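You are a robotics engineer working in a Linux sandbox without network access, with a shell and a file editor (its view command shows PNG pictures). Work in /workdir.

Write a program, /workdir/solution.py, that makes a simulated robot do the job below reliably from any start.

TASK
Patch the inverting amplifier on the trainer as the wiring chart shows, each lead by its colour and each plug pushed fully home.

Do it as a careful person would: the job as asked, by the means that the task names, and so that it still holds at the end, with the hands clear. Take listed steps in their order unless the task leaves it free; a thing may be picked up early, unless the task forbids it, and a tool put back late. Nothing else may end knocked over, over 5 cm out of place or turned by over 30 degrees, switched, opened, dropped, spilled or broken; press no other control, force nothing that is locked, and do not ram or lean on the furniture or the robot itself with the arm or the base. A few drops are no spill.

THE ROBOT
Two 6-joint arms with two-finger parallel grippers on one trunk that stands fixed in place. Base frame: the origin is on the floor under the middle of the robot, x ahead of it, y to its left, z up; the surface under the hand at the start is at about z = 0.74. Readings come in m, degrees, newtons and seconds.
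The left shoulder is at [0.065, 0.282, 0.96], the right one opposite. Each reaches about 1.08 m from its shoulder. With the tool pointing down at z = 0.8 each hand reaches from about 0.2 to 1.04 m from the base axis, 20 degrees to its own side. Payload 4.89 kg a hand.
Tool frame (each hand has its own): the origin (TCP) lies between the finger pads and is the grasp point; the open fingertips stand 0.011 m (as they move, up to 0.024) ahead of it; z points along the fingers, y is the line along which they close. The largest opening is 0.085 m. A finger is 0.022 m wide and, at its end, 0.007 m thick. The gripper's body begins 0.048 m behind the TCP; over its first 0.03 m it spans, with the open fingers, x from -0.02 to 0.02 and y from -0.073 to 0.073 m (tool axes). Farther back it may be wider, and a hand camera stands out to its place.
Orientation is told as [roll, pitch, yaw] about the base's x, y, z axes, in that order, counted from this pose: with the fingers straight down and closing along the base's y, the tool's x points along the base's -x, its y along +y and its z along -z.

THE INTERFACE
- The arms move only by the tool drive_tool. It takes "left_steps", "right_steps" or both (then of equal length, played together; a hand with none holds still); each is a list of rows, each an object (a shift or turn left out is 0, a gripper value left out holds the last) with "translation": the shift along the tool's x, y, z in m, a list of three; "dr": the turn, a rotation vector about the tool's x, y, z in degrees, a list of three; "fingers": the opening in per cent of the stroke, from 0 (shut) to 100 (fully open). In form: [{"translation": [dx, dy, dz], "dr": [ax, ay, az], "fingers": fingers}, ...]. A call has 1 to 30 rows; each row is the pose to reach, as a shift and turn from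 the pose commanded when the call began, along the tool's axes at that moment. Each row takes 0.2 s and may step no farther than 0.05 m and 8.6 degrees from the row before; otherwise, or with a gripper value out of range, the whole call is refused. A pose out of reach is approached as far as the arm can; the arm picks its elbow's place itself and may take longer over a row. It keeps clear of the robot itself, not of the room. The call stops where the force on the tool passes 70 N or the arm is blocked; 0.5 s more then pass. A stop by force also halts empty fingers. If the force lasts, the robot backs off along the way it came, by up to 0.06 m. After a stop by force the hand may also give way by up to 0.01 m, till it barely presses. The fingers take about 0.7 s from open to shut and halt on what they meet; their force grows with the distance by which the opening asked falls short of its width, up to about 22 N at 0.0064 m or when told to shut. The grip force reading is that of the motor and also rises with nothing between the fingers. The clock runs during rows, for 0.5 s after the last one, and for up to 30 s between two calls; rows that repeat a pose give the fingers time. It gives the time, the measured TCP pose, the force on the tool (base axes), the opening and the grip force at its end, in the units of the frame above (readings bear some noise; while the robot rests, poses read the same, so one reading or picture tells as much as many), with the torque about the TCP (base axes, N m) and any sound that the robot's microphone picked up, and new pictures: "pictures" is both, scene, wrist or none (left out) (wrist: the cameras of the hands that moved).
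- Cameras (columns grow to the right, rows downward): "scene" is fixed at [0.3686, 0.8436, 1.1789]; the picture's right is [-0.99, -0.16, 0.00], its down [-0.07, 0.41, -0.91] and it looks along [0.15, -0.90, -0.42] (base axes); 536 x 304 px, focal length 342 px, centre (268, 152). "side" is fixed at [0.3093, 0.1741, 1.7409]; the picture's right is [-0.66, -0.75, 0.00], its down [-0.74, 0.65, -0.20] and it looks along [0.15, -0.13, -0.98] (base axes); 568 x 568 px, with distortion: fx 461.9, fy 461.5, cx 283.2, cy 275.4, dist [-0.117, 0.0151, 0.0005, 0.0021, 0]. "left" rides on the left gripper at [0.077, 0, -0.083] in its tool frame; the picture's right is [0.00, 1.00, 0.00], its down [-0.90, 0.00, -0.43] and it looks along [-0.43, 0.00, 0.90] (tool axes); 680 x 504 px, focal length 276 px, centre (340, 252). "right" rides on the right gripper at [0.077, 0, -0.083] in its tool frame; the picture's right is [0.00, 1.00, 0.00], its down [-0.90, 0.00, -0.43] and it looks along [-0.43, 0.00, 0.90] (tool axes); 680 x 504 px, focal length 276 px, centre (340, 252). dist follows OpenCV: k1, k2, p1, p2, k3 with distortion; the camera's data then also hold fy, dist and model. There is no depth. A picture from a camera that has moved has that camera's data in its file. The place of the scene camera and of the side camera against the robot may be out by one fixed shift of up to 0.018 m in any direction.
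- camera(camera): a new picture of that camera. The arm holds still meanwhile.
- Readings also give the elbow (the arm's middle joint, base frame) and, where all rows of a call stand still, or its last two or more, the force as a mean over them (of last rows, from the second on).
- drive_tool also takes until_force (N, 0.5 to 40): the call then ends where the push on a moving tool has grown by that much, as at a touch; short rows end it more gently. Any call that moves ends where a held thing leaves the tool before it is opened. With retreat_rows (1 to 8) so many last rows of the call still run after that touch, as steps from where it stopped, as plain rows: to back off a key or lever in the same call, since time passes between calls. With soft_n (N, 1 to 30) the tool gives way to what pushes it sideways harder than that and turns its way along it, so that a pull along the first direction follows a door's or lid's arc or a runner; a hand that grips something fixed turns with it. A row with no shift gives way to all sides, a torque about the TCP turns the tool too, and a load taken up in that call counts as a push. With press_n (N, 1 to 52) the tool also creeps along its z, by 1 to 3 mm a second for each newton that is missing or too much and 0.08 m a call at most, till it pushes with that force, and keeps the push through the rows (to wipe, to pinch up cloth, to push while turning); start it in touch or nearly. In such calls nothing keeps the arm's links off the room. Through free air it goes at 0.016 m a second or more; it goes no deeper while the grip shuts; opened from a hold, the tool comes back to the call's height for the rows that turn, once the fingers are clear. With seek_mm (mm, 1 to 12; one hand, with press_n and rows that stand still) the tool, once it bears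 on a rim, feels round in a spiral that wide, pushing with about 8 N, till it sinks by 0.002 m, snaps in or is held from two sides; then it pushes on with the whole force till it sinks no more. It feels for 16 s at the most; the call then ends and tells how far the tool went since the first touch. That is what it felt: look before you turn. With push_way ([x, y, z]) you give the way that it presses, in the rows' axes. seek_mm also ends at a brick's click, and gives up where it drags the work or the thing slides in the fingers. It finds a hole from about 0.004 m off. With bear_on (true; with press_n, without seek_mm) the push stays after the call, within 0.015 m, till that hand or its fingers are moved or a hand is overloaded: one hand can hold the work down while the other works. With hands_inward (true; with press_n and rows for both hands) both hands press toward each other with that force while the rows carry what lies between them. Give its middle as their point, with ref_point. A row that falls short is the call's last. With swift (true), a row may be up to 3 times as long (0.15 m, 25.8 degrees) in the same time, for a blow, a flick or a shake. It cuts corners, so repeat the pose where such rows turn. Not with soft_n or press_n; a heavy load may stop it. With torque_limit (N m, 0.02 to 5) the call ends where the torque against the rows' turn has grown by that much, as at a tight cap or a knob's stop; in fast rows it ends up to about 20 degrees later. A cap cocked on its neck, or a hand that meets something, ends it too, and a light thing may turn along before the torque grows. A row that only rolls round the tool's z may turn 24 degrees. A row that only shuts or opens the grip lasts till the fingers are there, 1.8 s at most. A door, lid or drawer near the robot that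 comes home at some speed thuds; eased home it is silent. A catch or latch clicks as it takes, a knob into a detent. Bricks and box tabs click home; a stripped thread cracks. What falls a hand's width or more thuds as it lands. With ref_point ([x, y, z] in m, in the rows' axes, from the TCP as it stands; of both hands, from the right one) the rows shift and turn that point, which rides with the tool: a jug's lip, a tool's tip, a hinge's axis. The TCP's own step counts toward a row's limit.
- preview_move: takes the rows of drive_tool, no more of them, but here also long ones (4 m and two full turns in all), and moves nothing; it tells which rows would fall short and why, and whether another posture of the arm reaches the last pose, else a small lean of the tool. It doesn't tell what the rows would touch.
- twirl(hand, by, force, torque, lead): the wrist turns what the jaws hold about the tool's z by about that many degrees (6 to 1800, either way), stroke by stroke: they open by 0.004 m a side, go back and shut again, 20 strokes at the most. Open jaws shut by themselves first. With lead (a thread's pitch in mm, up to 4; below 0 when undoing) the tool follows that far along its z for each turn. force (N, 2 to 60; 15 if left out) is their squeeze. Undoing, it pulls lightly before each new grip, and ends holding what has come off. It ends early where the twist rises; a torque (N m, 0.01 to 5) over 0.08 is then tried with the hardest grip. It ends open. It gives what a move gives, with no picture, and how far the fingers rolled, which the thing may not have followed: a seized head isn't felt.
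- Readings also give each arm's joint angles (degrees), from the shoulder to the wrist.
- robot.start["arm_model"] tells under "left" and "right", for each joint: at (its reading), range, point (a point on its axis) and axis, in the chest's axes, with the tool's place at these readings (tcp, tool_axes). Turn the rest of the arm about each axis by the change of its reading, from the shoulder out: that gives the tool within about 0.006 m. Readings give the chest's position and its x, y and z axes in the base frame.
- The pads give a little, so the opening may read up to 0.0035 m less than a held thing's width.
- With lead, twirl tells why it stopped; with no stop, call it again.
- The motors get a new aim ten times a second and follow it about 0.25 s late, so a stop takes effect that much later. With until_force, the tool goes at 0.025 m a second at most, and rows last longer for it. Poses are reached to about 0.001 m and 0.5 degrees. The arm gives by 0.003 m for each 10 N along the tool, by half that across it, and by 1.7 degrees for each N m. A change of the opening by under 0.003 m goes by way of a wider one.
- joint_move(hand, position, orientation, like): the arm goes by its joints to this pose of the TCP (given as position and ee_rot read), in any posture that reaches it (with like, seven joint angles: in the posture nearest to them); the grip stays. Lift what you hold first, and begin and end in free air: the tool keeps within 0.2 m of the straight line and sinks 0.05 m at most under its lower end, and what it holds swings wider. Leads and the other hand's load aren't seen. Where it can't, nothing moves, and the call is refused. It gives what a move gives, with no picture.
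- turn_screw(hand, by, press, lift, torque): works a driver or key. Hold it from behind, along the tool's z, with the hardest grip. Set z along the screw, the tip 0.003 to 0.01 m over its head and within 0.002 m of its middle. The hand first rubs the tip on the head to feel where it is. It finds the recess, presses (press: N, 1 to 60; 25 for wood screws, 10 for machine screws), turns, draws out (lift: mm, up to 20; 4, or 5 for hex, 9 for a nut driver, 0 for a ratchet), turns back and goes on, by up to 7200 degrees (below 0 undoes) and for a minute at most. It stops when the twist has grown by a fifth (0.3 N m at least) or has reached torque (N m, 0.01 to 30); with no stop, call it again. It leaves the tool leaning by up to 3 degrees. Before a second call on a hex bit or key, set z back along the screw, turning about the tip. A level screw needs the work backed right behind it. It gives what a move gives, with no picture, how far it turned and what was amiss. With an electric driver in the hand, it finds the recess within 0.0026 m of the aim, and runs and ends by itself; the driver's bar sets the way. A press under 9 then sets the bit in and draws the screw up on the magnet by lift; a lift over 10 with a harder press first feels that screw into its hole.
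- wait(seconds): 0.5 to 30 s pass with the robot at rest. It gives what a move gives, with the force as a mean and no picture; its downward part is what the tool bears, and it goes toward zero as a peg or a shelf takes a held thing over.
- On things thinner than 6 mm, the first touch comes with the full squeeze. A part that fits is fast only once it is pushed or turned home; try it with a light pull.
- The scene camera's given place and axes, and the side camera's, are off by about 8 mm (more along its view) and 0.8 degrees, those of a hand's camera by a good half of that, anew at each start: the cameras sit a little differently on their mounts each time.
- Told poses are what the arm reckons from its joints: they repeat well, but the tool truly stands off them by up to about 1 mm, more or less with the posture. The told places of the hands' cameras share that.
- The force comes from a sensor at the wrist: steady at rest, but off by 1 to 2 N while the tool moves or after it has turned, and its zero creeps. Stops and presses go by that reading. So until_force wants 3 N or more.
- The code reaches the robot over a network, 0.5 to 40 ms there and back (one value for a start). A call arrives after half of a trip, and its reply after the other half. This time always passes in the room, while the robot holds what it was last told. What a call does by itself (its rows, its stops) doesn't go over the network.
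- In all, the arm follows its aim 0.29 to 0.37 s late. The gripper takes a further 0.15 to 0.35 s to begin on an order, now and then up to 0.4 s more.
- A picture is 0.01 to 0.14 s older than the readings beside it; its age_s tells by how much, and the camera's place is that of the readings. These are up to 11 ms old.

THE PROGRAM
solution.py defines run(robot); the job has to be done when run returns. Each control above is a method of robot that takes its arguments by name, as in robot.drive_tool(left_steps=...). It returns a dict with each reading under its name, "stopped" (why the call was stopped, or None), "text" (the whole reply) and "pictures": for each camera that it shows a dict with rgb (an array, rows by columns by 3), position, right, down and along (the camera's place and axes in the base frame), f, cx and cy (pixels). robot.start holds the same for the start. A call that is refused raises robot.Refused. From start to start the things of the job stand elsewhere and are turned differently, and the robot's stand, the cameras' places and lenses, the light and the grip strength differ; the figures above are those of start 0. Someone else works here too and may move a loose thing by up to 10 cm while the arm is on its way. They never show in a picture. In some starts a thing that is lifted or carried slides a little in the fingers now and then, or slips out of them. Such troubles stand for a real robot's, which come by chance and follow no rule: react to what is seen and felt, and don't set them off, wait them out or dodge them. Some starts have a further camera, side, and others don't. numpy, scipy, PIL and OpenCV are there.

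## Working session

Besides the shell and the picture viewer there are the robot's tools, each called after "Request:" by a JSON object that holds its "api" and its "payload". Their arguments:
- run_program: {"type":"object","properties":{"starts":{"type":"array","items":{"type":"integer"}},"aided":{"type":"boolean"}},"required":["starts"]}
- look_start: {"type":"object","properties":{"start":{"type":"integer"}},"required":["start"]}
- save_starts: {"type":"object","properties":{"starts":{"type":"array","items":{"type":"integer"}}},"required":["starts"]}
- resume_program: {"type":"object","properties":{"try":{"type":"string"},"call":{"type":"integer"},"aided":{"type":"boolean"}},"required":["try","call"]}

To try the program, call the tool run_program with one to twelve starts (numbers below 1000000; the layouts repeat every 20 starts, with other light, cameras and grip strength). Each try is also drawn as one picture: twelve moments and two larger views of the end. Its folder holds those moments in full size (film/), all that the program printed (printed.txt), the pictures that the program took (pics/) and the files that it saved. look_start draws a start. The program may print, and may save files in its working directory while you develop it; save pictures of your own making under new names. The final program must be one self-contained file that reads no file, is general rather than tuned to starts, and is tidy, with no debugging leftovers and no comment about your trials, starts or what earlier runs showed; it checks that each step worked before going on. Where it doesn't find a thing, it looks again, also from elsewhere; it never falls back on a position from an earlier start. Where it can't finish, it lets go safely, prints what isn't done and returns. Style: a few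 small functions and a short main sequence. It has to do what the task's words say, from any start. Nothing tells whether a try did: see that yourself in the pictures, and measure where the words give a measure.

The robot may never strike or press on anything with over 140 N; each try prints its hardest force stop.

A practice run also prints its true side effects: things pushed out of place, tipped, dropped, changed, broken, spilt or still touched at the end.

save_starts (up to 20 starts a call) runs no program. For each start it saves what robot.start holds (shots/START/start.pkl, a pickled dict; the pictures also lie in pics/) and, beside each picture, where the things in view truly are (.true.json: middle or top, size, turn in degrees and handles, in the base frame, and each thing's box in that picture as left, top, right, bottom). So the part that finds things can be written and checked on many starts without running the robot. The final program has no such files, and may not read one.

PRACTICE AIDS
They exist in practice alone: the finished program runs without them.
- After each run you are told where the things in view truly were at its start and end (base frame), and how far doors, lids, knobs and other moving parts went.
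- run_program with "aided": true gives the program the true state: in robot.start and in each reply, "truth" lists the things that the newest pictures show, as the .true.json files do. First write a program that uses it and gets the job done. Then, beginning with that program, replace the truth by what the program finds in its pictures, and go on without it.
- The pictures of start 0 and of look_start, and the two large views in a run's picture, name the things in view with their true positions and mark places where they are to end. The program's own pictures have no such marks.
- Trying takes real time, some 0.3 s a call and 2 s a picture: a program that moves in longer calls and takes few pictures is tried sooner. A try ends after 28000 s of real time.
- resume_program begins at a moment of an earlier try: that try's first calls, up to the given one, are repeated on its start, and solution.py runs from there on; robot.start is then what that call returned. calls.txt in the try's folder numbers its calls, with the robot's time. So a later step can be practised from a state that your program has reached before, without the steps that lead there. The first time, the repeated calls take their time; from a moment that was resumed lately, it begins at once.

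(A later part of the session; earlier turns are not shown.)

```bash
cd /workdir && cat src/50_job.py
```

```text
# ---------------------------------------------------------------- the state of the job

class Job:
    """What is known of the bench, and how far the work has come."""

    def __init__(self, arms):
        self.arms = arms
        self.panel = calibrate(arms, spot_trainer(arms))
        self.table = self.panel.at[2] - TRAINER_SIZE[2]
        self.chart, self.wiring = read_chart(arms, self.panel)
        self.held = {}
        self.missed = []
        self.patched = []

    def socket(self, colour, hand):
        """Where a hand's plug of this colour belongs."""
        return self.panel.world(self.wiring[colour][hand])

    def room(self, poses):
        """How far the arms keep from each other and the things on the bench; far below zero if out of reach."""
        bodies = [arm_balls(hand, pose) for hand, pose in poses.items()]
        if any(balls is None for balls in bodies):
            return -1.0
        posts = [(*(self.socket(colour, hand) + UP * height), 0.006)
                 for colour, hand, height in product(self.patched, SIDE, (0.01, 0.03, 0.045))]
        gaps = []
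        if len(bodies) == 2:
            gaps += [ball_gap(*bodies) - 0.005, ball_gap(*(balls[balls[:, 3] > 0.045] for balls in bodies)) - 0.02]
        for balls in bodies:
            gaps += [fold_gap(balls),
                     (balls[6:, 2] - balls[6:, 3]).min() - self.table + 0.01,
                     box_gap(balls, self.panel, *TRAINER_BOX),
                     box_gap(balls, self.chart, *CHART_BOX) - 0.015,
                     box_gap(balls, Frame(np.zeros(3), np.eye(3)), *STAND_BOX),
                     ball_gap(balls, np.array(posts)) if posts else 1.0]
        return min(gaps)

    def is_over_trainer(self, point):
        return (abs(self.panel.local(point)) < TRAINER_SIZE / 2)[:2].all()

    def check_hold(self):
        """Note plugs that have left the fingers or are held by the cable alone; tell if there are none."""
        slipped = [hand for hand in self.held if self.arms.width(hand) < 8 * MM]
        for hand in slipped:
            self.distrust(hand)
            if self.arms.width(hand) < MM:
                del self.held[hand]
        return not slipped

    def ensure_hold(self):
        if not self.check_hold():
            raise Trouble("a plug has slipped in the fingers")

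    def misses(self, plug):
        """How often picking up has failed at this plug's place."""
        return sum(np.linalg.norm(place - plug.middle) < 0.01 for place in self.missed)

    def surest_hand(self):
        self.check_hold()
        if not self.held:
            raise Trouble("the lead has slipped out of the fingers")
        return min(self.held, key=lambda hand: self.held[hand].doubt)

    def distrust(self, hand):
        self.held[hand] = replace(self.held[hand], doubt=1.0)

    def track_trainer(self):
        """Bring the trainer's frame up to date from close by."""
        count, panel = refit_panel([self.arms.look(hand) for hand in SIDE], self.panel, 4 * MM)
        if count < 2:
            raise Trouble("the sockets are not where they were")
        self.panel = panel

    def seek_trainer(self, poses):
        """Look for the trainer from these poses, or else from higher up; it is trouble if it has been moved."""
        before = self.panel
        for lift in (0, 0.07, 0.14):
            self.arms.approach({hand: pose.shifted(UP * lift) for hand, pose in poses.items()}, step=0.02)
            views = [self.arms.look(hand) for hand in SIDE]
            count, panel = refit_panel(views, before, 4 * MM)
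            for view in views if count < 12 else ():
                rival_count, rival = refit_panel(views, find_layout(view, before)[1], 6 * MM)
                log('counts', count, rival_count)
                if rival_count > count + 2:
                    count, panel = rival_count, rival
            if count > 1:
                self.panel = panel
                if abs(panel.world(LAYOUT) - before.world(LAYOUT)).max() > 8 * MM:
                    raise Trouble("the trainer has been moved")
                return
        raise Trouble("the sockets are not to be seen")


def read_chart(arms, panel):
    """The chart's frame, and for each colour the places on the trainer of its left and its right plug."""
    for hand, y, slant in (("right", 0.03, 48), ("right", -0.1, 48), ("left", 0.15, 48), ("left", 0.03, 58)):
        guess = Frame(panel.at + [0.29, y, CHART_HEIGHT - TRAINER_SIZE[2]], turn("y", -CHART_LEAN))
        arms.move({OTHER[hand]: rest_pose(OTHER[hand])})
        view = arms.look_from(hand, viewpoint(guess.at, 0, slant, 0.34))
        count, chart = find_layout(view, guess, CHART_SCALE, range(-40, 41))
        wiring = chart_wiring(view, chart)
        if count > 9 and wiring:
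            return chart, {colour: dict(zip(SIDE, ends[np.argsort(-ends[:, 1])])) for colour, ends in wiring.items()}
    raise Trouble("the chart cannot be read")


def span_frame(left, right):
    """The frame between two sockets: y toward the left one, x away from the robot, where the slack is laid."""
    return Frame((left + right) / 2, turn("z", heading_of(left - right) - 90))


def patching_order(wiring):
    """The chart's order, but a lead waits while its slack would cover a socket that is still needed."""
    waiting, order = list(wiring), []

    def covered(colour):
        x, y, _ = span_frame(**wiring[colour]).local([wiring[other][hand] for other in waiting for hand in SIDE]).T
        return np.sum((x > 0.01) & (x < 0.12) & (abs(y) < 0.07))

    while waiting:
        order.append(min(waiting, key=covered))
        waiting.remove(order[-1])
    return order


# ---------------------------------------------------------------- picking up the first plug

def crowding(view, plug):
    """The share of the ground beside a lying plug, where the fingers go, that is taken by something else."""
    along, across = np.meshgrid(np.arange(-24, 11, 2), [*range(-20, -9), *range(10, 21)])
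    rgb = view.sample(view.rgb, plug.middle + MM * (along[..., None] * plug.pin + across[..., None] * np.cross(UP, plug.pin)))
    return np.mean(abs(rgb / (np.median(rgb, axis=(0, 1)) + 1) - 1).max(axis=2) > 0.3)


def lying_plugs(job, view, colour, spot):
    """The plugs that a view shows lying on the trainer, or on the table round a spot."""
    def is_on_trainer(plug):
        ray = plug.middle - view.eye.at
        return job.is_over_trainer(view.eye.at + ray * (job.panel.at[2] - view.eye.at[2]) / ray[2])

    high, low = (find_plugs([view], colour, middle + UP * BODY_THICK / 2, np.array(reach), True)
                 for middle, reach in ((job.panel.at, (0.2, 0.2, 0)), (spot, (0.38, 0.26, 0))))
    return [plug for plug in high + low if is_on_trainer(plug) == (plug in high) and job.misses(plug) < 2]


def survey(job, colour):
    """Look over the bench, from further places if need be; give the lead's lying plugs with their crowding."""
    arms = job.arms
    for x, y, heading, slant, distance, limit in SURVEYS:
        spots = {hand: job.panel.at + [x, side * y, -TRAINER_SIZE[2]] for hand, side in SIDE.items()}
        arms.approach({hand: viewpoint(spots[hand], side * heading, slant, distance) for hand, side in SIDE.items()},
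                      fingers=NARROW)
        found = {}
        for hand in SIDE:
            view = arms.look(hand)
            found |= {plug: crowding(view, plug) for plug in lying_plugs(job, view, colour, spots[hand])}
        plugs = sorted(found, key=lambda plug: plug.doubt)
        if plugs and plugs[0].doubt < limit:
            mates = [plug for plug in plugs if plug.doubt < plugs[0].doubt + 0.12
                     and 0.01 < np.linalg.norm(plug.middle - plugs[0].middle) < 0.37]
            return {plug: found[plug] for plug in plugs[:1] + mates[:1]}
    job.missed = []
    raise Trouble("the lead is not to be seen")


def table_grip(plug, lean):
    """The tool pose that takes a lying plug with the fingers at this angle to it; below zero, from the pin's end."""
    ahead = plug.pin * np.sign(lean)
    behind = 2 * FINGER_HALF * np.sin(np.radians(abs(lean))) + 5 * MM - BODY_HALF
    corner = plug.middle - ahead * behind - UP * (BODY_THICK / 2 - 1.2 * MM)
    return tool_pose(corner, heading_of(-ahead), abs(lean) - 90, point=[-FINGER_HALF, 0, FINGERTIP])


def close_up(plug, lean):
    """The tool pose for a last look at a lying plug."""
    return viewpoint(plug.middle, heading_of(-plug.pin * lean), max(abs(lean) - 80, -20), 0.2)


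def choose_pick(job, plugs):
    """The hand, plug and lean to begin with.

    A lead keeps the bend that it lay in, so this choice decides to which side its slack will fall.
    """
    def room(hand, plug, lean):
        poses = [table_grip(plug, lean).shifted(UP * height) for height in (0, 0.1, 0.25)] + [close_up(plug, lean)]
        return min(job.room({hand: pose, OTHER[hand]: rest_pose(OTHER[hand])}) for pose in poses)

    def merit(option):
        hand, plug, lean = option
        falls_away = sum(np.cross(plug.pin, other.middle - plug.middle)[2] for other in plugs) * SIDE[hand] > 0
        across = SIDE[hand] * (plug.middle[1] - job.panel.at[1]) < 0
        return 600 * min(room(*option), 0.012) + 4 * falls_away - PICK_LEANS[lean] \
            - 2 * across - 4 * job.misses(plug) - 15 * plugs[plug] - 10 * max(plug.doubt, 0.18)

    options = [option for option in sorted(product(SIDE, plugs, PICK_LEANS), key=merit, reverse=True)
               if room(*option) > -5 * MM]
    if not options:
        job.missed += [plug.middle for plug in plugs] * 2
        raise Trouble("no hand can get at the lead")
    for hand, plug, lean in options:
        held = {hand: in_fingers(table_grip(plug, lean), plug)}
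        if meeting_room(job, held, meeting_spot(job, held, plug.middle)) > -5 * MM:
            return hand, plug, lean
    return options[0]


def in_fingers(pose, plug):
    """How a plug sits in a hand that shuts on it at this pose; in doubt if that will not do for plugging in."""
    held = Plug(pose.local(plug.middle) * [1, 0, 1], unit(plug.pin @ pose.axes * [1, 0, 1]))
    return replace(held, doubt=float(not 12 < held.lean < 45))


def close_on(job, hand, plug, widest):
    """Shut the fingers on a plug and note how it sits in them."""
    arms = job.arms
    arms.grip(hand, 0)
    if not 8 * MM < arms.width(hand) < widest:
        arms.grip(hand, NARROW)
        raise Trouble("the fingers did not get the plug")
    job.held[hand] = in_fingers(arms.pose(hand), plug)


def straddle(job, hand, pose, pin, leeway):
    """Bring the open fingers down round a lying plug; tell if they had to sweep something aside for that."""
    arms = job.arms
    arms.move({hand: pose.shifted(UP * 0.05)})
    for ahead in (0, 0.04, -0.04):
        landing = pose.shifted(pin * ahead)
        if ahead and job.room({hand: landing}) < 0:
            continue
        arms.move({hand: landing.shifted(UP * 0.02)})
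        if not arms.feel({hand: landing.at - arms.pose(hand).at}, 5):
            if arms.pose(hand).at[2] > pose.at[2] + leeway:
                arms.move({hand: landing.shifted(UP * 0.02)})
                continue
            arms.move({hand: arms.pose(hand).shifted(UP * 0.7 * MM)})
        if not ahead or arms.feel({hand: -pin * ahead}, 6):
            return bool(ahead)
        arms.move({hand: arms.pose(hand).shifted(UP * 0.02)})
    raise Trouble("the fingers came down on something")


def pick_up(job, colour):
    """Take one of the lead's plugs off the table."""
    arms = job.arms
    hand, seen, lean = choose_pick(job, survey(job, colour))
    arms.approach({OTHER[hand]: rest_pose(OTHER[hand])})
    view = arms.look_from(hand, close_up(seen, lean).shifted(UP * 0.15), close_up(seen, lean))
    job.missed.append(seen.middle)
    plugs = find_plugs([view], colour, seen.middle, np.array([0.008, 0.008, 0]), True)
    plug = next((each for each in plugs if each.pin @ seen.pin > 0.9), None)
    if plug is None:
        raise Trouble("the plug is no longer where it was seen")
    pose = table_grip(plug, lean)
    has_swept = straddle(job, hand, pose, plug.pin, (4.5 if job.misses(seen) > 1 else 1.2) * MM)
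    close_on(job, hand, plug, 12.5 * MM)
    if has_swept:
        job.distrust(hand)
    job.missed.pop()
    arms.move({hand: pose.shifted(UP * 0.02)}, {hand: pose.shifted(UP * 0.1 - plug.pin * 0.02)}, step=0.015)


# ---------------------------------------------------------------- taking the second plug in the air

def facing(hand):
    return -SIDE[hand] * 80


def meeting_pose(spot, hand, height, back, held=WELL_HELD, pitch=LEAN):
    """The pose that holds a plug above the spot and back from it, with its cable toward the other hand."""
    place = spot + UP * height - level(facing(hand)) * back
    if held.lean < 0:
        return tool_pose(place, wrap(facing(hand) + 180), -pitch, point=held.middle)
    return tool_pose(place, facing(hand), pitch, point=held.middle)


def standby(spot, hand):
    return viewpoint(spot, facing(hand) * 0.6, 42, 0.33)


def holding_up(spot, hand, held):
    """The pose that lets the far plug hang at the spot; a plug that is to be taken anew is spared a sharp bend."""
    if not held.doubt:
        return meeting_pose(spot, hand, HANG, 0.04)
    return meeting_pose(spot, hand, HANG + 0.04 * (1 - held.pin[2]), 0.05, held, 0)


def holding_down(spot, hand, held):
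    """The pose that holds a plug nearly as it will hang, with slack left in its cable."""
    pitch = np.clip(abs(held.lean), 20, 55)
    tilt = np.radians(abs(held.lean) - pitch)
    return meeting_pose(spot, hand, 0.025 + 0.05 * (1 - np.cos(tilt)), 0.04 * np.sin(tilt), held, pitch)


def meeting_room(job, held, spot):
    """The room that the arms have if either hand takes a plug that hangs from the other at this spot."""
    rooms = []
    for upper, lower in OTHER.items():
        high = holding_up(spot, upper, held.get(upper, WELL_HELD)).shifted(UP * 0.02)
        lows = (standby(spot, lower), meeting_pose(spot, lower, 0, -0.03),
                holding_down(spot, lower, held.get(lower, WELL_HELD)))
        rooms.append(min(0.02, *(job.room({upper: high, lower: low}) for low in lows)))
    return np.mean(rooms)


def meeting_spot(job, held, near):
    """A roomy place for the hands to meet, over the table on the side of the trainer that is near a given place."""
    ideal = job.panel.at + [0.03, np.sign(near[1] - job.panel.at[1]) * 0.3, 0.14]
    return max((ideal + [x, y, 0] for x, y in product(np.arange(-0.15, 0.16, 0.03), repeat=2)),
               key=lambda spot: 20 * meeting_room(job, held, spot) - np.linalg.norm(spot - ideal))


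def hang_out(job, hand, spot):
    """Hold the lead up by this hand's plug alone, so that the other plug hangs at the spot."""
    arms = job.arms
    other = OTHER[hand]
    high = holding_up(spot, hand, job.held[hand])
    if other in job.held:
        held = job.held[other]
        low = holding_down(spot, other, held)
        passing = {hand: meeting_pose(spot, hand, HANG / 2, 0.07, job.held[hand]),
                   other: meeting_pose(spot, other, HANG / 2, 0.07, held, abs(tool_angles(low)[1]))}
        arms.move(passing, {hand: high, other: low}, step=0.025)
        arms.grip(other, WIDE)
        del job.held[other]
        arms.approach({other: low.shifted(UP * 0.03 - level(facing(other)) * 0.08)}, step=0.015)
    else:
        pose = arms.pose(hand)
        lack = job.table + LIFT + 0.1 * job.is_over_trainer(pose.at) - pose.at[2]
        arms.approach({hand: pose.shifted(UP * max(lack, 0))}, step=0.015)
        arms.approach({hand: high, other: standby(spot, other)}, step=0.02)


def lookouts(job, hand, spot, slant):
    """A row of poses round the spot, as far as may be with the bare table behind it."""
    poses = []
    for heading in -SIDE[hand] * np.arange(-40, 81, 10):
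        pose = viewpoint(spot, heading, slant, 0.27)
        beyond = spot + np.outer(np.arange(0, 0.3, 0.02), unit(spot - pose.world(CAMERA_AT)))
        is_clear = box_gap(np.pad(beyond, ((0, 0), (0, 1))), job.panel, *TRAINER_BOX) > 0.035
        if job.room({hand: pose, OTHER[hand]: job.arms.pose(OTHER[hand])}) > 0 and (is_clear or len(poses) < 6):
            poses = poses[-7:] + [pose]
    return poses


def spot_hanging(job, hand, colour, spot):
    """View the hanging plug from three sides, till it is found twice in the same place."""
    arms = job.arms
    arms.grip(hand, NARROW)
    for slant, limit, swing in ((42, 0.15, 3), (47, 0.18, 3), (38, 0.22, 4), (50, 0.26, 5), (42, 0.26, 10)):
        poses = lookouts(job, hand, spot, slant)
        if len(poses) < 4:
            continue
        arms.wait(4)
        views = [arms.look(job.surest_hand()),
                 *(arms.look_from(hand, poses[len(poses) // 2], poses[end]) for end in (-1, 0, -1)),
                 arms.look(job.surest_hand())]
        early, late = (find_plugs(some, colour, spot, np.full(3, 0.08), False) for some in (views[:3], views[2:]))
        if early and late and late[0].doubt < limit and np.linalg.norm(late[0].middle - early[0].middle) < swing * MM:
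            return late[0]
    put_down(job)
    raise Trouble("no plug is seen hanging free")


def hanging_grip(plug, heading):
    """The tool pose that takes a hanging plug, as nearly as may be in the way that it is held for plugging in."""
    across = unit(np.cross(plug.pin, np.cross(level(heading + 90), plug.pin)))
    axes = np.column_stack([plug.pin, across, np.cross(across, plug.pin)]) @ np.array([HELD_PIN, [0, 1, 0], HELD_FACE])
    pitch = np.degrees(np.arctan2(axes[:, 2] @ level(heading), -axes[2, 2]))
    axes = axes @ turn("y", pitch - np.clip(pitch, 0, 70))
    return Frame(plug.middle - axes @ HELD_MIDDLE, axes)


def take_hanging(job, hand, plug):
    """Shut the fingers on a hanging plug; if they get it by its edges, once more from another side."""
    arms = job.arms
    poses = {offset: hanging_grip(plug, facing(hand) + SIDE[hand] * offset) for offset in (0, 20, -20, 40, -40, 60)}

    def merit(offset):
        room = min(job.room({hand: poses[offset].nudged(HELD_FACE * back), OTHER[hand]: arms.pose(OTHER[hand])})
                   for back in (0, 0.05))
        return min(room, 0.012) - 2e-4 * max(abs(tool_angles(poses[offset])[2]), 15)

    first = max(poses, key=merit)
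    before = poses[first].nudged(HELD_FACE * 0.05)
    arms.approach({hand: between(arms.pose(hand), before, 0.5).nudged(HELD_FACE * 0.02)}, {hand: before}, fingers=WIDE)
    arms.move({hand: poses[first]}, step=0.015)
    close_on(job, hand, plug, 16 * MM)
    second = max((offset for offset in poses if abs(offset - first) == 40), key=merit)
    if arms.width(hand) > 12.5 * MM and merit(second) > -0.005:
        del job.held[hand]
        arms.grip(hand, WIDE)
        arms.move({hand: poses[second]})
        close_on(job, hand, plug, 16 * MM)


def take_both_plugs(job, colour):
    """Pass the lead from hand to hand till each has a plug in a known grip."""
    spot = meeting_spot(job, job.held, job.arms.pose(job.surest_hand()).at)
    for _ in range(5):
        if len(job.held) == 2 and not any(plug.doubt for plug in job.held.values()):
            return
        holder = job.surest_hand()
        hang_out(job, holder, spot)
        take_hanging(job, OTHER[holder], spot_hanging(job, OTHER[holder], colour, spot))
    raise Trouble("the plugs keep slipping")


# ---------------------------------------------------------------- plugging in

def upright(held, place, heading):
    """The tool pose that stands a held plug upright with its tip at a place."""
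    return tool_pose(place, heading, held.lean, point=held.tip)


def over_sockets(job, colour, headings, height):
    """The tool poses that stand the hands' plugs with their tips this high over their sockets."""
    return {hand: upright(job.held.get(hand, WELL_HELD), job.socket(colour, hand) + UP * height, heading)
            for hand, heading in headings.items()}


def socket_headings(job, colour):
    """Each hand's heading at its socket: toward the other plug and somewhat toward the slack."""
    slack = heading_of(job.socket(colour, "left") - job.socket(colour, "right")) - 90

    def headings(offsets):
        return {hand: slack - SIDE[hand] * (90 - offset) for hand, offset in zip(SIDE, offsets)}

    def stations(offsets, give=0.0):
        return [over_sockets(job, colour, headings(offsets), height) for height in (HOVER, -PIN_LENGTH - give)]

    def merit(offsets):
        return min(0.013, *map(job.room, stations(offsets))) - 2e-6 * sum((offset - 35) ** 2 for offset in offsets)

    for offsets in sorted(product(range(-50, 101, 10), repeat=2), key=merit, reverse=True)[:20]:
        log('room', merit(offsets), offsets)
        if merit(offsets) > -0.012 and job.arms.can_reach(*stations(offsets, 0.014)):
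            return headings(offsets)
    raise Trouble("the hands have no room at the sockets")


def carry_over(job, colour, headings):
    """Bring both plugs over their sockets and lower them together."""
    arms = job.arms
    high = over_sockets(job, colour, headings, HOVER)
    apart = 0.2 * abs(arms.pose("left").at[2] - arms.pose("right").at[2])
    arms.move({hand: between(arms.pose(hand), high[hand], 0.5).shifted([0, side * apart, apart])
               for hand, side in SIDE.items()}, high, step=0.02)
    job.seek_trainer(high)
    shape(job, colour, 'high')
    job.ensure_hold()
    low = over_sockets(job, colour, headings, 0.025)
    if not arms.feel({hand: low[hand].at - arms.pose(hand).at for hand in SIDE}, 8):
        raise Trouble("the plugs did not come down to the sockets")


def press(arms, hand):
    """Bear down hard on a held plug and ease off again; tell if a snap was heard, and if it stayed down."""
    start, free = arms.pose(hand).at[2], arms.force(hand)[2]
    snapped, push, given = False, 0.0, 0.0
    while push < 19 and given < 0.016:
        shift = (24 - push) / STIFFNESS
        arms.play({hand: [arms.pose(hand).shifted(-UP * shift)] * 3})
        snapped, push, given = snapped or arms.heard("snap"), arms.force(hand)[2] - free, given + shift
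    pressed = arms.pose(hand)
    arms.play({hand: [pressed.shifted(UP * min(given - start + pressed.at[2], 1.15 * push / STIFFNESS))] * 3})
    log('spring %.1f sank %.1f push %.0f rest %.1f' % ((arms.pose(hand).at[2] - pressed.at[2]) * 1000, (start - pressed.at[2]) * 1000, push, arms.force(hand)[2] - free))
    return snapped, push > 12 and arms.pose(hand).at[2] < pressed.at[2] + 0.9 * MM


def push_home(job, colour, hand, heading):
    """Feel for the socket under a held plug and press it in; it is home if it snaps in and stays down."""
    arms = job.arms
    start = arms.pose(hand)
    arms.play({hand: [start] * 2}, press_n=16, seek_mm=6, push_way=(-UP @ start.axes).tolist())
    snapped = arms.heard("snap")
    if arms.pose(hand).at[2] > start.at[2] - 12 * MM and not snapped:
        return False
    snapped_late, stayed = press(arms, hand)
    if not (snapped or snapped_late):
        return False
    home = upright(replace(job.held[hand], middle=HELD_MIDDLE), job.socket(colour, hand) - UP * PIN_LENGTH, heading)
    log('low %.1f' % ((home.at[2] - arms.pose(hand).at[2]) * 1000))
    if arms.pose(hand).at[2] < home.at[2] - 3.5 * MM:
        # The plug has slid so far back that the fingertips may have taken the push.
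        arms.grip(hand, NARROW)
        take_standing(job, colour, hand, home)
        _, stayed = press(arms, hand)
    return stayed


def take_standing(job, colour, hand, pose):
    """Bring the open fingers to this pose and shut them on the plug that stands in its socket."""
    job.held.pop(hand, None)
    job.arms.feel({hand: pose.at - job.arms.pose(hand).at}, 6)
    close_on(job, hand, Plug(job.socket(colour, hand) + UP * BODY_HALF, -UP), 16 * MM)


def insert(job, colour, hand, heading):
    """Plug in one hand's plug; if it won't go home, sweep any cable off the socket with its pin and try again."""
    arms = job.arms
    for needs_sweep in (False, True):
        job.ensure_hold()
        job.track_trainer()
        pose = upright(job.held[hand], job.socket(colour, hand) + UP * 4 * MM, heading)
        if needs_sweep:
            spiral = [level(angle) * min(angle / 360, 1) * 0.014 - UP * 3 * MM for angle in range(0, 721, 30)]
            arms.move(*({hand: pose.shifted(shift)} for shift in spiral), step=0.01)
        arms.move({hand: pose}, step=0.01)
        job.ensure_hold()
        if push_home(job, colour, hand, heading):
            return
        arms.feel({hand: UP * (pose.at[2] + 0.02 - arms.pose(hand).at[2])}, 30)
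    job.distrust(hand)
    raise Trouble("a plug does not go home")


# ---------------------------------------------------------------- letting go

def work_free(job, hand):
    """Lift an empty hand; where a loop holds it back, ease off and slip out to the side."""
    arms = job.arms
    for attempt in range(8):
        low = arms.pose(hand)
        if low.at[2] > job.table + CLEAR - 0.01 or arms.feel({hand: UP * (job.table + CLEAR - low.at[2])}, 4):
            return
        pose, force, torque = arms.pose(hand), arms.force(hand), arms.torque(hand)
        arms.feel({hand: -UP * np.clip(pose.at[2] - job.panel.at[2] - 0.06, 0.005, 0.035)}, 8)
        hook = np.cross(force - arms.force(hand), torque - arms.torque(hand))
        log('hook', force - arms.force(hand), hook @ pose.axes / np.sum((force - arms.force(hand)) ** 2))
        away = heading_of(pose.axes[:, 1] * -np.sign(hook @ pose.axes[:, 1]))
        arms.feel({hand: level(away + (0, 0, 90, -90)[attempt % 4]) * 0.05}, 4)
    raise Trouble("a hand is caught in the leads")


def rise(job):
    """Lift both hands clear of everything on the bench."""
    arms = job.arms
    lacks = {hand: job.table + CLEAR - arms.pose(hand).at[2] for hand in SIDE}
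    shifts = {hand: UP * lack for hand, lack in lacks.items() if lack > 0.01}
    if shifts and not arms.feel(shifts, 20 if job.held else 4):
        for hand in shifts.keys() - job.held.keys():
            work_free(job, hand)
    job.check_hold()


def withdraw(job):
    """Let go of the seated plugs and draw the hands out from among the loops without pulling at any."""
    arms = job.arms
    start = {hand: arms.pose(hand) for hand in SIDE}
    arms.play({hand: [start[hand]] * 3 for hand in SIDE}, NARROW)
    job.held = {}
    for steepness in sorted(product((0, 1, 99), repeat=2), key=sum):
        shifts = {hand: 0.18 * unit(UP * steep - start[hand].axes[:, 2]) for hand, steep in zip(SIDE, steepness)}
        if arms.can_reach(*({hand: start[hand].shifted(shifts[hand] + UP * up) for hand in SIDE} for up in (0, 0.03))):
            break
    if not arms.feel(shifts, 4):
        arms.move({hand: between(arms.pose(hand), start[hand], 0.2) for hand in SIDE})
    rise(job)


def put_down(job):
    """Lay the held lead on the table beside the trainer."""
    arms = job.arms
    hand = job.surest_hand()
    spot = meeting_spot(job, job.held, arms.pose(hand).at)
    hang_out(job, hand, spot)
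    arms.approach({OTHER[hand]: rest_pose(OTHER[hand])})
    pose = arms.pose(hand)
    arms.approach({hand: pose.shifted([0.08, 0, job.table + 0.12 - pose.at[2]])}, step=0.015)
    arms.feel({hand: UP * (job.table + 0.04 - arms.pose(hand).at[2])}, 4)
    arms.grip(hand, WIDE)
    job.held = {}
    rise(job)


# ---------------------------------------------------------------- the job

def patch(job, colour):
    if not job.held:
        pick_up(job, colour)
    take_both_plugs(job, colour)
    headings = socket_headings(job, colour)
    carry_over(job, colour, headings)
    for hand in SIDE:
        insert(job, colour, hand, headings[hand])
    job.patched.append(colour)
    withdraw(job)


def keep_trying(job, colour):
    """Patch a lead, taking up again after trouble; end with both hands empty and clear."""
    for attempt in range(8):
        try:
            rise(job)
            if job.held and attempt in (3, 6, 7):
                put_down(job)
            if colour not in job.patched and attempt < 6:
                patch(job, colour)
            return
        except Trouble as trouble:
            log('TROUBLE', colour, trouble)
            if attempt >= MAXTRY: raise RuntimeError('gave up')


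def leads_in_place(job):
    """Look at the trainer from several sides; give the leads whose plugs are both seen standing in their sockets."""
    arms = job.arms
    views = []
    rise(job)
    for hand, side in SIDE.items():
        arms.approach({OTHER[hand]: rest_pose(OTHER[hand])})
        views += [arms.look_from(hand, viewpoint(job.panel.at, side * heading, slant, 0.34))
                  for heading, slant in ((60, -25), (-20, 32))]
    shares = {(colour, hand): max(standing_share(view, colour, job.socket(colour, hand)) for view in views)
              for colour, hand in product(job.patched, SIDE)}
    log('shares', min(shares.values(), default=0))
    return [colour for colour in job.patched if min(shares[colour, hand] for hand in SIDE) > 0.45]


def set_up(arms):
    """Find the trainer and read the chart, looking anew if that fails."""
    for _ in range(2):
        with suppress(Trouble):
            return Job(arms)
    return Job(arms)


def run(robot):
    arms = Arms(robot)
    done = []
    try:
        job = set_up(arms)
        _JOB.append(job)
        for colour in patching_order(job.wiring) * 2:
            if colour not in job.patched and colour in ONLY:
                keep_trying(job, colour)
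        done = leads_in_place(job)
        arms.approach({hand: rest_pose(hand) for hand in SIDE})
    except Trouble as trouble:
        print(f"Stopped: {trouble}.")
    for colour in ONLY:
        if colour not in done:
            print(f"Not done: the {colour} lead is not seen patched.")
```

```bash
cd /workdir && cat src/20_panel.py src/30_plugs.py src/40_room.py; cat build.sh dev/debug.py dev/fault.py
```

```text
# ---------------------------------------------------------------- finding the trainer

def disc_match(image, radius):
    """How much each pixel's surroundings look like a dark disc of this radius in pixels."""
    half = round(radius * 1.35)
    x, y = np.mgrid[-half:half + 1, -half:half + 1]
    disc = np.clip(np.hypot(x, y) - radius, -1, 1).astype(np.float32)
    return np.pad(cv2.matchTemplate(image, disc, cv2.TM_CCOEFF_NORMED), half)


def find_layout(view, plane, scale=1.0, turns=range(-60, 61)):
    """Search for the pattern of the sockets on a plane that may be shifted and turned on the table.

    Gives about how many of them were matched, and the pattern's frame.
    """
    match = disc_match(view.flat(view.dimmest, plane, 0.4, MM), RING_RADIUS / MM)
    peaks = np.argwhere((match > 0.55) & (match == cv2.dilate(match, np.ones((9, 9)))))
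    rays = plane.world(np.pad(peaks - 400, ((0, 0), (0, 1))) * MM) - view.eye.at
    pattern = scale * LAYOUT @ plane.axes.T
    drops = plane.at[2] + pattern[:, 2:] - view.eye.at[2]
    dots = view.eye.at + rays[:, None] / np.minimum(rays[:, None, 2:], -MM) * drops
    best = (0.0, plane)
    for angle in turns if len(peaks) else ():
        middles = (dots - pattern @ turn("z", angle).T).reshape(-1, 3)
        gaps, near = KDTree(middles).query(middles, len(LAYOUT))
        weights = np.exp(-(gaps / (6 * MM)) ** 2)
        i = weights.sum(axis=1).argmax()
        if weights[i].sum() > best[0]:
            middle = np.average(middles[near[i]], axis=0, weights=weights[i])
            best = (weights[i].sum(), Frame(middle, turn("z", angle) @ plane.axes))
    return best


def find_ring(view, plane, slack):
    """The middle of the socket ring within slack of a frame's origin, or None."""
    step = 0.25 * MM
    reach = RING_RADIUS * 1.4 + slack
    grey = view.dimmest
    match = disc_match(view.flat(grey, plane, reach, step), RING_RADIUS / step)
    if match.max() < 0.55:
        return None
    cell = np.array(np.unravel_index(match.argmax(), match.shape)) - len(match) // 2
    plane = plane.nudged(np.append(cell * step, 0))
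    spokes = np.array([level(a) for a in np.arange(0, 360, 7.5)])
    radii = np.linspace(RING_RADIUS - 2.2 * MM, RING_RADIUS + 2.2 * MM, 45)
    profiles = view.sample(grey, plane.world(spokes[:, None] * radii[:, None]))
    inner = profiles[:, :6].mean(axis=1, keepdims=True)
    rise = np.maximum(profiles[:, -6:].mean(axis=1, keepdims=True) - inner, 1.0)
    edge = radii[-1] - np.clip((profiles - inner) / rise, 0, 1).mean(axis=1) * np.ptp(radii)
    clean = (rise[:, 0] > 12) & (abs(rise[:, 0] / np.median(rise) - 1) < 0.25)
    terms = spokes + UP
    for limit in (0.8 * MM, 0.5 * MM, 0.4 * MM):
        if clean.sum() < 30:
            return None
        circle = np.linalg.lstsq(terms[clean], edge[clean], rcond=None)[0]
        clean &= abs(terms @ circle - edge) < limit
    return plane.world([circle[0], circle[1], 0])


def find_rings(view, panel, slack):
    """The sockets that a view shows clearly: their places on the panel and their pixels."""
    places, pixels = [], []
    for place in LAYOUT:
        middle = find_ring(view, panel.nudged(place), slack)
        if middle is not None:
            places.append(place)
            pixels.append(view.pixels(middle))
    return np.reshape(places, (-1, 3)), np.reshape(pixels, (-1, 2))


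def rest_pose(hand):
    return tool_pose([0.55, SIDE[hand] * 0.52, 1.15], 0, 0)


def spot_trainer(arms):
    """A first, rough frame of the trainer's face."""
    for hand, x, y in (("left", 0.48, 0.15), ("right", 0.48, -0.1), ("left", 0.6, 0.3), ("right", 0.6, -0.3)):
        arms.move({hand: tool_pose([x, y, 1.06], 0, -10), OTHER[hand]: rest_pose(OTHER[hand])}, fingers=NARROW)
        plane = Frame(np.array([x + 0.03, y / 2, TABLE_GUESS + TRAINER_SIZE[2]]), np.eye(3))
        count, panel = find_layout(arms.look(hand), plane)
        if count > 8:
            return panel
    raise Trouble("the trainer is not to be seen")


def calibrate(arms, panel):
    """View the sockets from all round to learn how the cameras sit; give the face's exact frame."""
    sightings = []
    for hand, side in SIDE.items():
        arms.move({OTHER[hand]: rest_pose(OTHER[hand])})
        for heading, slant, distance in ((70, -25, 0.22), (60, 10, 0.21), (0, -5, 0.30), (0, 5, 0.17), (0, 40, 0.20),
                                         (-50, 42, 0.20), (-95, 30, 0.21), (-95, -10, 0.23)):
            pose = viewpoint(panel.at, side * heading, slant, distance)
            if arm_balls(hand, pose) is None:
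                continue
            view = arms.look_from(hand, pose)
            count, seen = find_layout(view, panel, turns=range(-6, 7))
            if count > 5:
                sightings.append((view, *find_rings(view, seen, 7 * MM)))

    def unpack(x):
        return panel.nudged(x[:3], x[3] * UP), {"left": x[4:10], "right": x[10:]}

    def misfit(x):
        face, errors = unpack(x)
        misses = [replace(view, eye=view.eye.nudged(*np.split(errors[view.hand], 2))).pixels(face.world(places)) - pixels
                  for view, places, pixels in sightings]
        return np.append(np.concatenate(misses), x[4:] * 50)

    fit = least_squares(misfit, np.zeros(16), loss="soft_l1", f_scale=0.5, x_scale=MM)
    if len(sightings) < 8 or np.percentile(abs(fit.fun), 90) > 2.0:
        raise Trouble("the pictures of the trainer do not agree")
    panel, arms.mount_error = unpack(fit.x)
    for view, _, _ in sightings:
        face = np.median(view.flat(view.rgb, panel, 0.05, 2 * MM), axis=(0, 1))
        arms.white[view.hand] = face / face[1]
    return panel


def refit_panel(views, panel, slack):
    """How many sockets the views show within slack of their places, and the face's frame fitted to them."""
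    sightings = [(view, *find_rings(view, panel, slack)) for view in views]

    def misfit(x):
        face = panel.nudged(x[:3], x[3] * UP)
        misses = [view.pixels(face.world(places)) - pixels for view, places, pixels in sightings]
        return np.append(np.concatenate(misses), x * [200, 200, 800, 100])

    x = least_squares(misfit, np.zeros(4), loss="soft_l1", f_scale=0.7, x_scale=MM).x
    return sum(len(places) for _, places, _ in sightings), panel.nudged(x[:3], x[3] * UP)


# ---------------------------------------------------------------- colours, chart and plugs

def colour_mask(view, colour):
    """How much of each pixel, from 0 to 1, has a lead's colour."""
    hue, saturation, value = cv2.split(cv2.cvtColor(cv2.GaussianBlur(view.rgb, None, 0.6), cv2.COLOR_RGB2HSV))
    if HUES[colour] is None:
        ground = cv2.morphologyEx(cv2.medianBlur(view.dimmest, 5), cv2.MORPH_OPEN, np.ones((9, 9)))
        ground = cv2.morphologyEx(ground, cv2.MORPH_CLOSE, np.ones((35, 35)))
        return np.clip((0.82 - value / (ground + 1)) / 0.3, 0, 1) * np.clip((0.45 - saturation) / 0.15, 0, 1)
    wanted, leeway, full = HUES[colour]
    likeness = np.clip((leeway - abs(wrap(hue - wanted))) / 5, 0, 1)
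    return likeness * np.clip((saturation / full - 0.3) / 0.7, 0, 1) * np.clip((saturation * value - 6) / 10, 0, 1)


def chart_wiring(view, chart):
    """For each colour the two sockets that the chart marks with a solid dot of it, or None if in doubt."""
    rings = np.array([[level(a) * radius for a in range(0, 360, 45)] for radius in (0.7 * MM, 4 * MM)])
    spots = chart.world(CHART_SCALE * LAYOUT[:, None] + rings.reshape(-1, 3))
    core, rim = view.sample(view.rgb.max(axis=2), spots).reshape(-1, 2, 8).mean(axis=2).T
    wiring = {}
    for colour in HUES:
        painted = view.sample(colour_mask(view, colour), spots).mean(axis=1) > 0.7
        solid = (core > 0.85 * rim) | (HUES[colour] is None)
        wiring[colour] = LAYOUT[painted & solid]
    return wiring if all(len(ends) == 2 for ends in wiring.values()) and view.shows(spots).all() else None


def glint_mask(view):
    """How much each pixel, from 0 to 1, looks like a part of a thin, bright pin."""
    grey = cv2.GaussianBlur(view.dimmest, None, 0.6)
    return np.clip((grey / (cv2.morphologyEx(grey, cv2.MORPH_OPEN, np.ones((9, 9))) + 5) - 1) / 0.35, 0, 1)


def outline_misfit(view, masks, middles, pins, step):
    """The differences between what a view shows round supposed plugs and what it should show there."""
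    along, across = np.meshgrid(np.arange(-36, 36.1, step), np.arange(-12, 12.1, step), indexing="ij")
    along, across = along.ravel(), across.ravel()
    sight = middles - view.eye.at
    normals = np.cross(pins, unit(sight)) + 1e-9
    sine = np.maximum(np.linalg.norm(normals, axis=-1, keepdims=True), 0.25)
    points = middles[:, None] + MM * (along[:, None] * pins[:, None] + across[:, None] * unit(normals)[:, None])
    blur = np.linalg.norm(sight, axis=-1, keepdims=True) / view.focal / MM
    bulge = 4 * np.sqrt(np.maximum(1 - sine ** 2, 0))
    body = np.minimum(5.9 - abs(across), (BODY_HALF / MM - abs(along)) * sine + bulge)
    tail = np.interp(along, [-24, -22, -13, 0, 1], [1.9, 2.7, 3.6, 3.6, -9]) - abs(across)
    metal = np.minimum(np.minimum(1.8 - abs(across), 14.5 - abs(along - 14.5)), -body)
    outlines = [0.5 + 0.5 * np.tanh(depth / blur) for depth in (np.maximum(body, tail), metal)]
    weights = [np.where(metal > -1, 0.4, np.where(np.maximum(body, tail) < -1, 0.45, 1.0)), 2.0 * (metal > -4) * (body < 0)]
    misses = [np.where(view.shows(points), view.sample(mask, points) - outline, hidden * outline) * weight
              for mask, outline, weight, hidden in zip(masks, outlines, weights, (0.6, 1.0))]
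    return np.concatenate(misses, axis=-1) / np.linalg.norm(outlines[0], axis=-1, keepdims=True)


def plug_misfit(views, masks, middles, pins, step):
    """For each supposed plug the differences in all views; their squares sum to about 1 where nothing is seen."""
    parts = [outline_misfit(view, mask, middles, pins, step) for view, mask in zip(views, masks)]
    return np.concatenate(parts, axis=-1) / np.sqrt(len(views))


@dataclass(frozen=True, eq=False)
class Plug:
    """The middle of a plug's body, the way its pin points, and how badly the pictures fit that."""
    middle: np.ndarray
    pin: np.ndarray
    doubt: float = 0.0

    @property
    def tip(self):
        return self.middle + self.pin * (BODY_HALF + PIN_LENGTH)

    @property
    def lean(self):
        """For a plug told in a tool's frame, the angle from the fingers to its pin."""
        return np.degrees(np.arctan2(self.pin[0], self.pin[2]))


WELL_HELD = Plug(HELD_MIDDLE, HELD_PIN)


def fit_plug(views, masks, guess, lying=False):
    """Fit a plug's outline to the views; a lying plug keeps its height and stays level."""
    free = np.array([1, 1, not lying])

    def unpack(x):
        return guess.middle + (x[:3] - 10) * free * MM, unit(guess.pin + (x[3:] - 10) * free * 0.05)

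    def misfit(x):
        middle, pin = unpack(x)
        return np.append(plug_misfit(views, masks, middle[None], pin[None], 1.0), (x - 10) * 0.003)

    fit = least_squares(misfit, np.full(6, 10.0), diff_step=0.03, jac="3-point", ftol=1e-3, max_nfev=15)
    return Plug(*unpack(fit.x), 2 * fit.cost)


def likely_spots(views, masks, low, high, count):
    """The places in a box where all views show a thick patch of the colour."""
    grid = np.stack(np.meshgrid(*(np.arange(a, b + MM, 4 * MM) for a, b in zip(low, high)), indexing="ij"), axis=-1)
    points = grid.reshape(len(grid), -1, 3)
    least, witnesses = 1.0, 0
    for view, (mask, *_) in zip(views, masks):
        spread = 5 * MM * view.focal / np.linalg.norm((low + high) / 2 - view.eye.at)
        shown = view.shows(points)
        least = np.minimum(least, np.where(shown, view.sample(cv2.GaussianBlur(mask, None, spread), points), 0.55))
        witnesses = witnesses + shown
    keep = (least > 0.42) & (witnesses >= min(2, len(views)))
    points, spots = points[keep][np.argsort(-least[keep])], []
    while len(points) and len(spots) < count:
        spots.append(points[0])
        points = points[np.linalg.norm(points - points[0], axis=1) > 18 * MM]
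    return spots


def find_plugs(views, colour, middle, reach, lying):
    """The plugs of a colour that lie level, or else hang, within reach of a place; the surest first."""
    # A black plug on the table is told from its shadow by its bright pin.
    masks = [[colour_mask(view, colour)] + [glint_mask(view)] * (lying and HUES[colour] is None) for view in views]
    pins = np.array([level(a) for a in range(0, 360, 10)])
    shifts = np.array(list(product(range(-6, 7, 3), range(-6, 7, 3), [0]))) * MM
    if not lying:
        pins = unit(np.vstack([-UP, *(pins[::3] - UP * dip for dip in (2.5, 1, 0.3, -0.3))]))

    def best_guess(middles):
        middles, ways = np.swapaxes(list(product(middles, pins)), 0, 1)
        doubts = (plug_misfit(views, masks, middles, ways, 2.0) ** 2).sum(axis=1)
        return Plug(middles[doubts.argmin()], ways[doubts.argmin()], doubts.min())

    fits = [fit_plug(views, masks, best_guess(spot + shifts), lying)
            for spot in likely_spots(views, masks, middle - reach, middle + reach, 30) if best_guess([spot]).doubt < 0.95]
    plugs = []
    for fit in sorted(fits, key=lambda plug: plug.doubt):
        is_new = all(np.linalg.norm(fit.middle - plug.middle) > 10 * MM for plug in plugs)
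        if fit.doubt < 0.35 and is_new:
            plugs.append(fit)
    return plugs


def standing_share(view, colour, socket):
    """How much of the place that a plug takes up over a socket has its colour."""
    sideways = unit(np.cross(socket - view.eye.at, UP))
    heights, offsets = np.meshgrid(np.arange(10, 33, 2), np.arange(-3, 4))
    points = socket + MM * (heights[..., None] * UP + offsets[..., None] * sideways)
    return np.mean(view.sample(colour_mask(view, colour), points) * view.shows(points))


# ---------------------------------------------------------------- room for the arms

def arm_balls(hand, pose):
    """Balls (x, y, z, radius) that fill a hand and its arm at a pose; None if it is out of easy reach."""
    side = SIDE[hand]
    shoulder = np.array([0.06, side * 0.42, 0.96])
    knuckle = pose.world([0, 0, -0.242])
    radius = np.linalg.norm((knuckle - shoulder)[:2])
    if radius < 0.2:
        return None
    swing = heading_of(knuckle - shoulder) + side * np.degrees(np.arcsin(0.134 / radius))
    across = level(swing + 90)
    link = np.cross(pose.axes[:, 2], across)
    inner = knuckle - 0.1 * unit(link)
    wrist = inner + side * 0.134 * across
    reach = np.linalg.norm(wrist - shoulder)
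    is_wound_up = unit(link) @ pose.axes[:, 0] > 0.95 or abs(tool_angles(pose)[0] - swing) > 170
    is_folded = reach < 0.19 and np.linalg.norm((wrist - shoulder)[:2]) < 0.155
    if is_folded or reach > 0.795 or np.linalg.norm(link) < 0.35 or is_wound_up:
        return None
    line = (wrist - shoulder) / reach
    foot = (reach ** 2 + 0.425 ** 2 - 0.392 ** 2) / (2 * reach)
    elbow = shoulder + foot * line + np.sqrt(0.425 ** 2 - foot ** 2) * np.cross(line, across)
    forearm = [(*point, 0.05) for point in np.linspace(wrist, elbow, 6)]
    upper_arm = [(*point, 0.06) for point in np.linspace(elbow, shoulder, 5) - side * 0.134 * across]
    return np.vstack([np.column_stack([pose.world(HAND_BALLS[:, :3]), HAND_BALLS[:, 3]]),
                      forearm, upper_arm, [(*inner, 0.062), (*wrist, 0.062), (*shoulder, 0.07)]])


def fold_gap(balls):
    """How much nearer an arm's wrist may come to its own shoulder."""
    return ball_gap(balls[-2:-1], balls[-1:]) - 0.027


def box_gap(balls, frame, low, high):
    points = frame.local(balls[:, :3])
    return (np.linalg.norm(points - np.clip(points, low, high), axis=1) - balls[:, 3]).min()


def ball_gap(some, others):
    return (np.linalg.norm(some[:, None, :3] - others[:, :3], axis=2) - some[:, 3:] - others[:, 3]).min()


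#!/bin/bash
cd /workdir; cat src/*.py "$@" dev/debug.py > solution.py; python -c "import ast;ast.parse(open('solution.py').read())"


# ======================= development wrapper
import pickle as _pk, time as _tm, traceback as _tb, functools as _ft
np.set_printoptions(precision=4, suppress=True, linewidth=200)
_LOG = open('log.txt', 'w'); _V = []; _N = [0]; _STACK = []; _NOTES = []; _JOB = []
def log(*a): print(f'[{_N[0]}]', *a, file=_LOG, flush=True)
class _Spy:
    def __init__(s, r): s._r = r; s.start = r.start; s.Refused = r.Refused
    def __getattr__(s, n):
        f = getattr(s._r, n)
        def g(**k):
            if _JOB: _STATE[_N[0]] = _pk.dumps(_snapshot(_JOB[0]))
            r = f(**k); _N[0] += 1
            if n == 'preview_move' and 'fall short' in r['text']: log('  PREVIEW', r['text'][:200].replace('\n', ' '))
            if n == 'drive_tool':
                ex = {a: b for a, b in r.items() if not a.startswith(('left_', 'right_', 'chest', 'left joints', 'right joints')) and a not in ('stopped', 'text', 'clock', 'pictures', 'truth')}
                log('  drive t%.0f' % r['clock'], ' | '.join(f"{h[0]} {r[h+'_position']} F{r[h+'_force']} w{r[h+'_grip_width']}" for h in SIDE if h + '_steps' in k),
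                    {a: b for a, b in k.items() if 'steps' not in a and a != 'push_way'} or '', (r['stopped'] or '').replace('; the commanded pose is now the measured one', ''), {a: b for a, b in ex.items() if not a.startswith('stopped')} or '')
            if 'truth' in r and n == 'camera': _NOTES.append(('truth', len(_V), r['truth']))
            if 'truth' in r and _JOB: _inhand(r)
            return r
        return g
_LAST = {}; _STATE = {}
def _snapshot(j):
    return dict(panel=(j.panel.at.tolist(), j.panel.axes.tolist()), chart=(j.chart.at.tolist(), j.chart.axes.tolist()), table=float(j.table), wiring={c: {h: p.tolist() for h, p in e.items()} for c, e in j.wiring.items()},
                held={h: (p.middle.tolist(), p.pin.tolist(), float(p.doubt)) for h, p in j.held.items()}, patched=list(j.patched), mount={h: v.tolist() for h, v in j.arms.mount_error.items()}, white={h: v.tolist() for h, v in j.arms.white.items()})
def restore(robot, d):
    j = Job.__new__(Job); j.arms = Arms(robot); A = np.array
    j.panel = Frame(*map(A, d['panel'])); j.chart = Frame(*map(A, d['chart'])); j.table = d['table']; j.wiring = {c: {h: A(p) for h, p in e.items()} for c, e in d['wiring'].items()}
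    j.held = {h: Plug(A(p[0]), A(p[1]), p[2]) for h, p in d['held'].items()}; j.patched = d['patched']; j.missed = []
    j.arms.mount_error = {h: A(v) for h, v in d['mount'].items()}; j.arms.white = {h: A(v) for h, v in d['white'].items()}
    j.arms.wait(0.5); _JOB.append(j); return j
def _inhand(r):
    job = _JOB[0]
    for h, held in job.held.items():
        rd = r if h + '_position' in r else job.arms.reading
        pose = Frame(np.array(rd[h + '_position']), turn('xyz', *rd[h + '_ee_rot']) @ FINGERS_DOWN)
        T = r['truth'] if isinstance(r['truth'], list) else [t for v in r['truth'].values() for t in v]
        c = [pose.local(np.array(t['centre'])) - held.middle - held.pin * 0.003 for t in T if 'plug' in t['name'] and 'centre' in t]
        c = [x for x in c if np.linalg.norm(x) < 0.03]
        if c:
            d = min(c, key=np.linalg.norm) * 1000
            d = np.array([d @ held.pin, d[1], d @ np.cross([0, 1, 0], held.pin)])
            if h not in _LAST or _LAST[h][0] is not held or np.linalg.norm(_LAST[h][1] - d) > 1.8:
                log('  INHAND', h, 'new' if h not in _LAST or _LAST[h][0] is not held else 'CHANGE', 'ax/lat/face', np.round(d, 1)); _LAST[h] = (held, d)
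def shape(job, colour, tag):
    span = span_frame(*(job.socket(colour, h) for h in SIDE))
    mid = sum(job.arms.pose(h).world(job.held[h].middle) for h in SIDE) / 2
    for t in _NOTES[-1][2] if _NOTES else []:
        if t['name'] == colour + ' patch lead':
            log('SHAPE', colour, np.round((np.array(t['centre']) - mid) @ span.axes * 1000), 'top', round((t['top_z'] - mid[2]) * 1000))
def overview(job):
    job.arms.move({'left': viewpoint(job.panel.at, 0, 15, 0.32), 'right': rest_pose('right')})
    _STACK.append('done'); job.arms.look('left'); _STACK.pop()
_look = Arms.look
def _look2(self, hand):
    v = _look(self, hand); v.n = len(_V)
    _V.append(dict(hand=hand, at=v.eye.at, axes=v.eye.axes, f=v.focal, c=v.centre, tag='/'.join(_STACK), call=_N[0],
                   white=getattr(self, 'white', {}).get(hand), poses={h: (self.pose(h).at, self.pose(h).axes) for h in SIDE}, width={h: self.width(h) for h in SIDE}))
    log('  pic', v.n, hand); return v
Arms.look = _look2
def _short(x):
    if isinstance(x, Frame): return f'F({x.at} z{np.round(x.axes[:,2],2)} h{heading_of(x.axes[:,0]):.1f})'
    if isinstance(x, Plug): return f'P({x.middle} {np.round(x.pin,3)} d{x.doubt:.2f})'
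    if isinstance(x, View): return f'V{getattr(x,"n","")}'
    if isinstance(x, (list, tuple)): return '[' + ', '.join(map(_short, x)) + ']'
    if isinstance(x, dict): return '{' + ', '.join(f'{_short(k)}: {_short(v)}' for k, v in x.items()) + '}'
    if isinstance(x, (float, np.floating)): return '%.4g' % x
    if isinstance(x, (str, int, bool, np.bool_, np.ndarray, type(None))): return str(x)
    return '.'
def _trace(owner, name):
    f = owner[name] if isinstance(owner, dict) else getattr(owner, name)
    @_ft.wraps(f)
    def g(*a, **k):
        log('>', name, _short(a)); _STACK.append(name + ''.join(':' + x for x in a if isinstance(x, str) and x not in SIDE)); t = _tm.process_time()
        try:
            r = f(*a, **k); log('<', name, _short(r), 'cpu%.1f' % (_tm.process_time() - t)); return r
        except Exception as e:
            log('! ', name, repr(e)); raise
        finally: _STACK.pop()
    if isinstance(owner, dict): owner[name] = g
    else: setattr(owner, name, g)
for _n in TRACE:
    if '.' in _n:
        if _n.split('.')[0] in globals() and hasattr(globals()[_n.split('.')[0]], _n.split('.')[1]): _trace(globals()[_n.split('.')[0]], _n.split('.')[1])
    elif _n in globals(): _trace(globals(), _n)
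_run = run
def run(robot):
    t = _tm.time()
    try: _run(_Spy(robot))
    except Exception: log(_tb.format_exc()); print(_tb.format_exc().splitlines()[-1])
    finally:
        if _JOB: _NOTES.append(('job', -1, dict(at=_JOB[0].panel.at, axes=_JOB[0].panel.axes, wiring=_JOB[0].wiring, chart=(_JOB[0].chart.at, _JOB[0].chart.axes))))
        log('real %.0f cpu %.0f' % (_tm.time() - t, _tm.process_time())); _pk.dump((_V, _NOTES), open('views.pkl', 'wb')); _pk.dump(_STATE, open('state.pkl', 'wb'))

def _drop(job, hands):
    log('FAULT', hands)
    for o in (0.02, 0): job.arms.play({h: [job.arms.pose(h)] * 4 for h in hands}, o)
_FAULTS = []; _CUR = [None]
def _maybe(job, point):
    for f in list(_FAULTS):
        if f[0] == _CUR[0] and f[1] == point:
            _FAULTS.remove(f); _drop(job, f[2] if len(f) > 2 else list(job.held))
def _after(name, point):
    f = globals()[name]
    def g(job, *a):
        r = f(job, *a); _maybe(job, point); return r
    globals()[name] = g
_after('pick_up', 'lift'); _after('hang_out', 'hang'); _after('carry_over', 'low'); _after('insert', 'one'); _after('take_hanging', 'taken')
_seek = Job.seek_trainer
def _seek2(job, p): _maybe(job, 'hover'); _seek(job, p)
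Job.seek_trainer = _seek2
_patch = patch
def patch(job, colour): _CUR[0] = colour; _patch(job, colour)
_PLANS = [
 [('red', 'hang'), ('blue', 'lift'), ('black', 'hover', ['right']), ('orange', 'one', ['right'])],
 [('red', 'hover'), ('blue', 'hang'), ('purple', 'low', ['left']), ('green', 'hover', ['left'])],
 [('red', 'taken', ['right']), ('black', 'hang'), ('purple', 'hang'), ('green', 'hover')],
 [('blue', 'one', ['right']), ('orange', 'hang'), ('green', 'lift'), ('yellow', 'hang')],
]
_run0 = run
def run(robot):
    k = int(round(robot.start['left_position'][2] * 1e4)) % len(_PLANS); log('PLAN', k); _FAULTS.extend(_PLANS[k]); _run0(robot)
```

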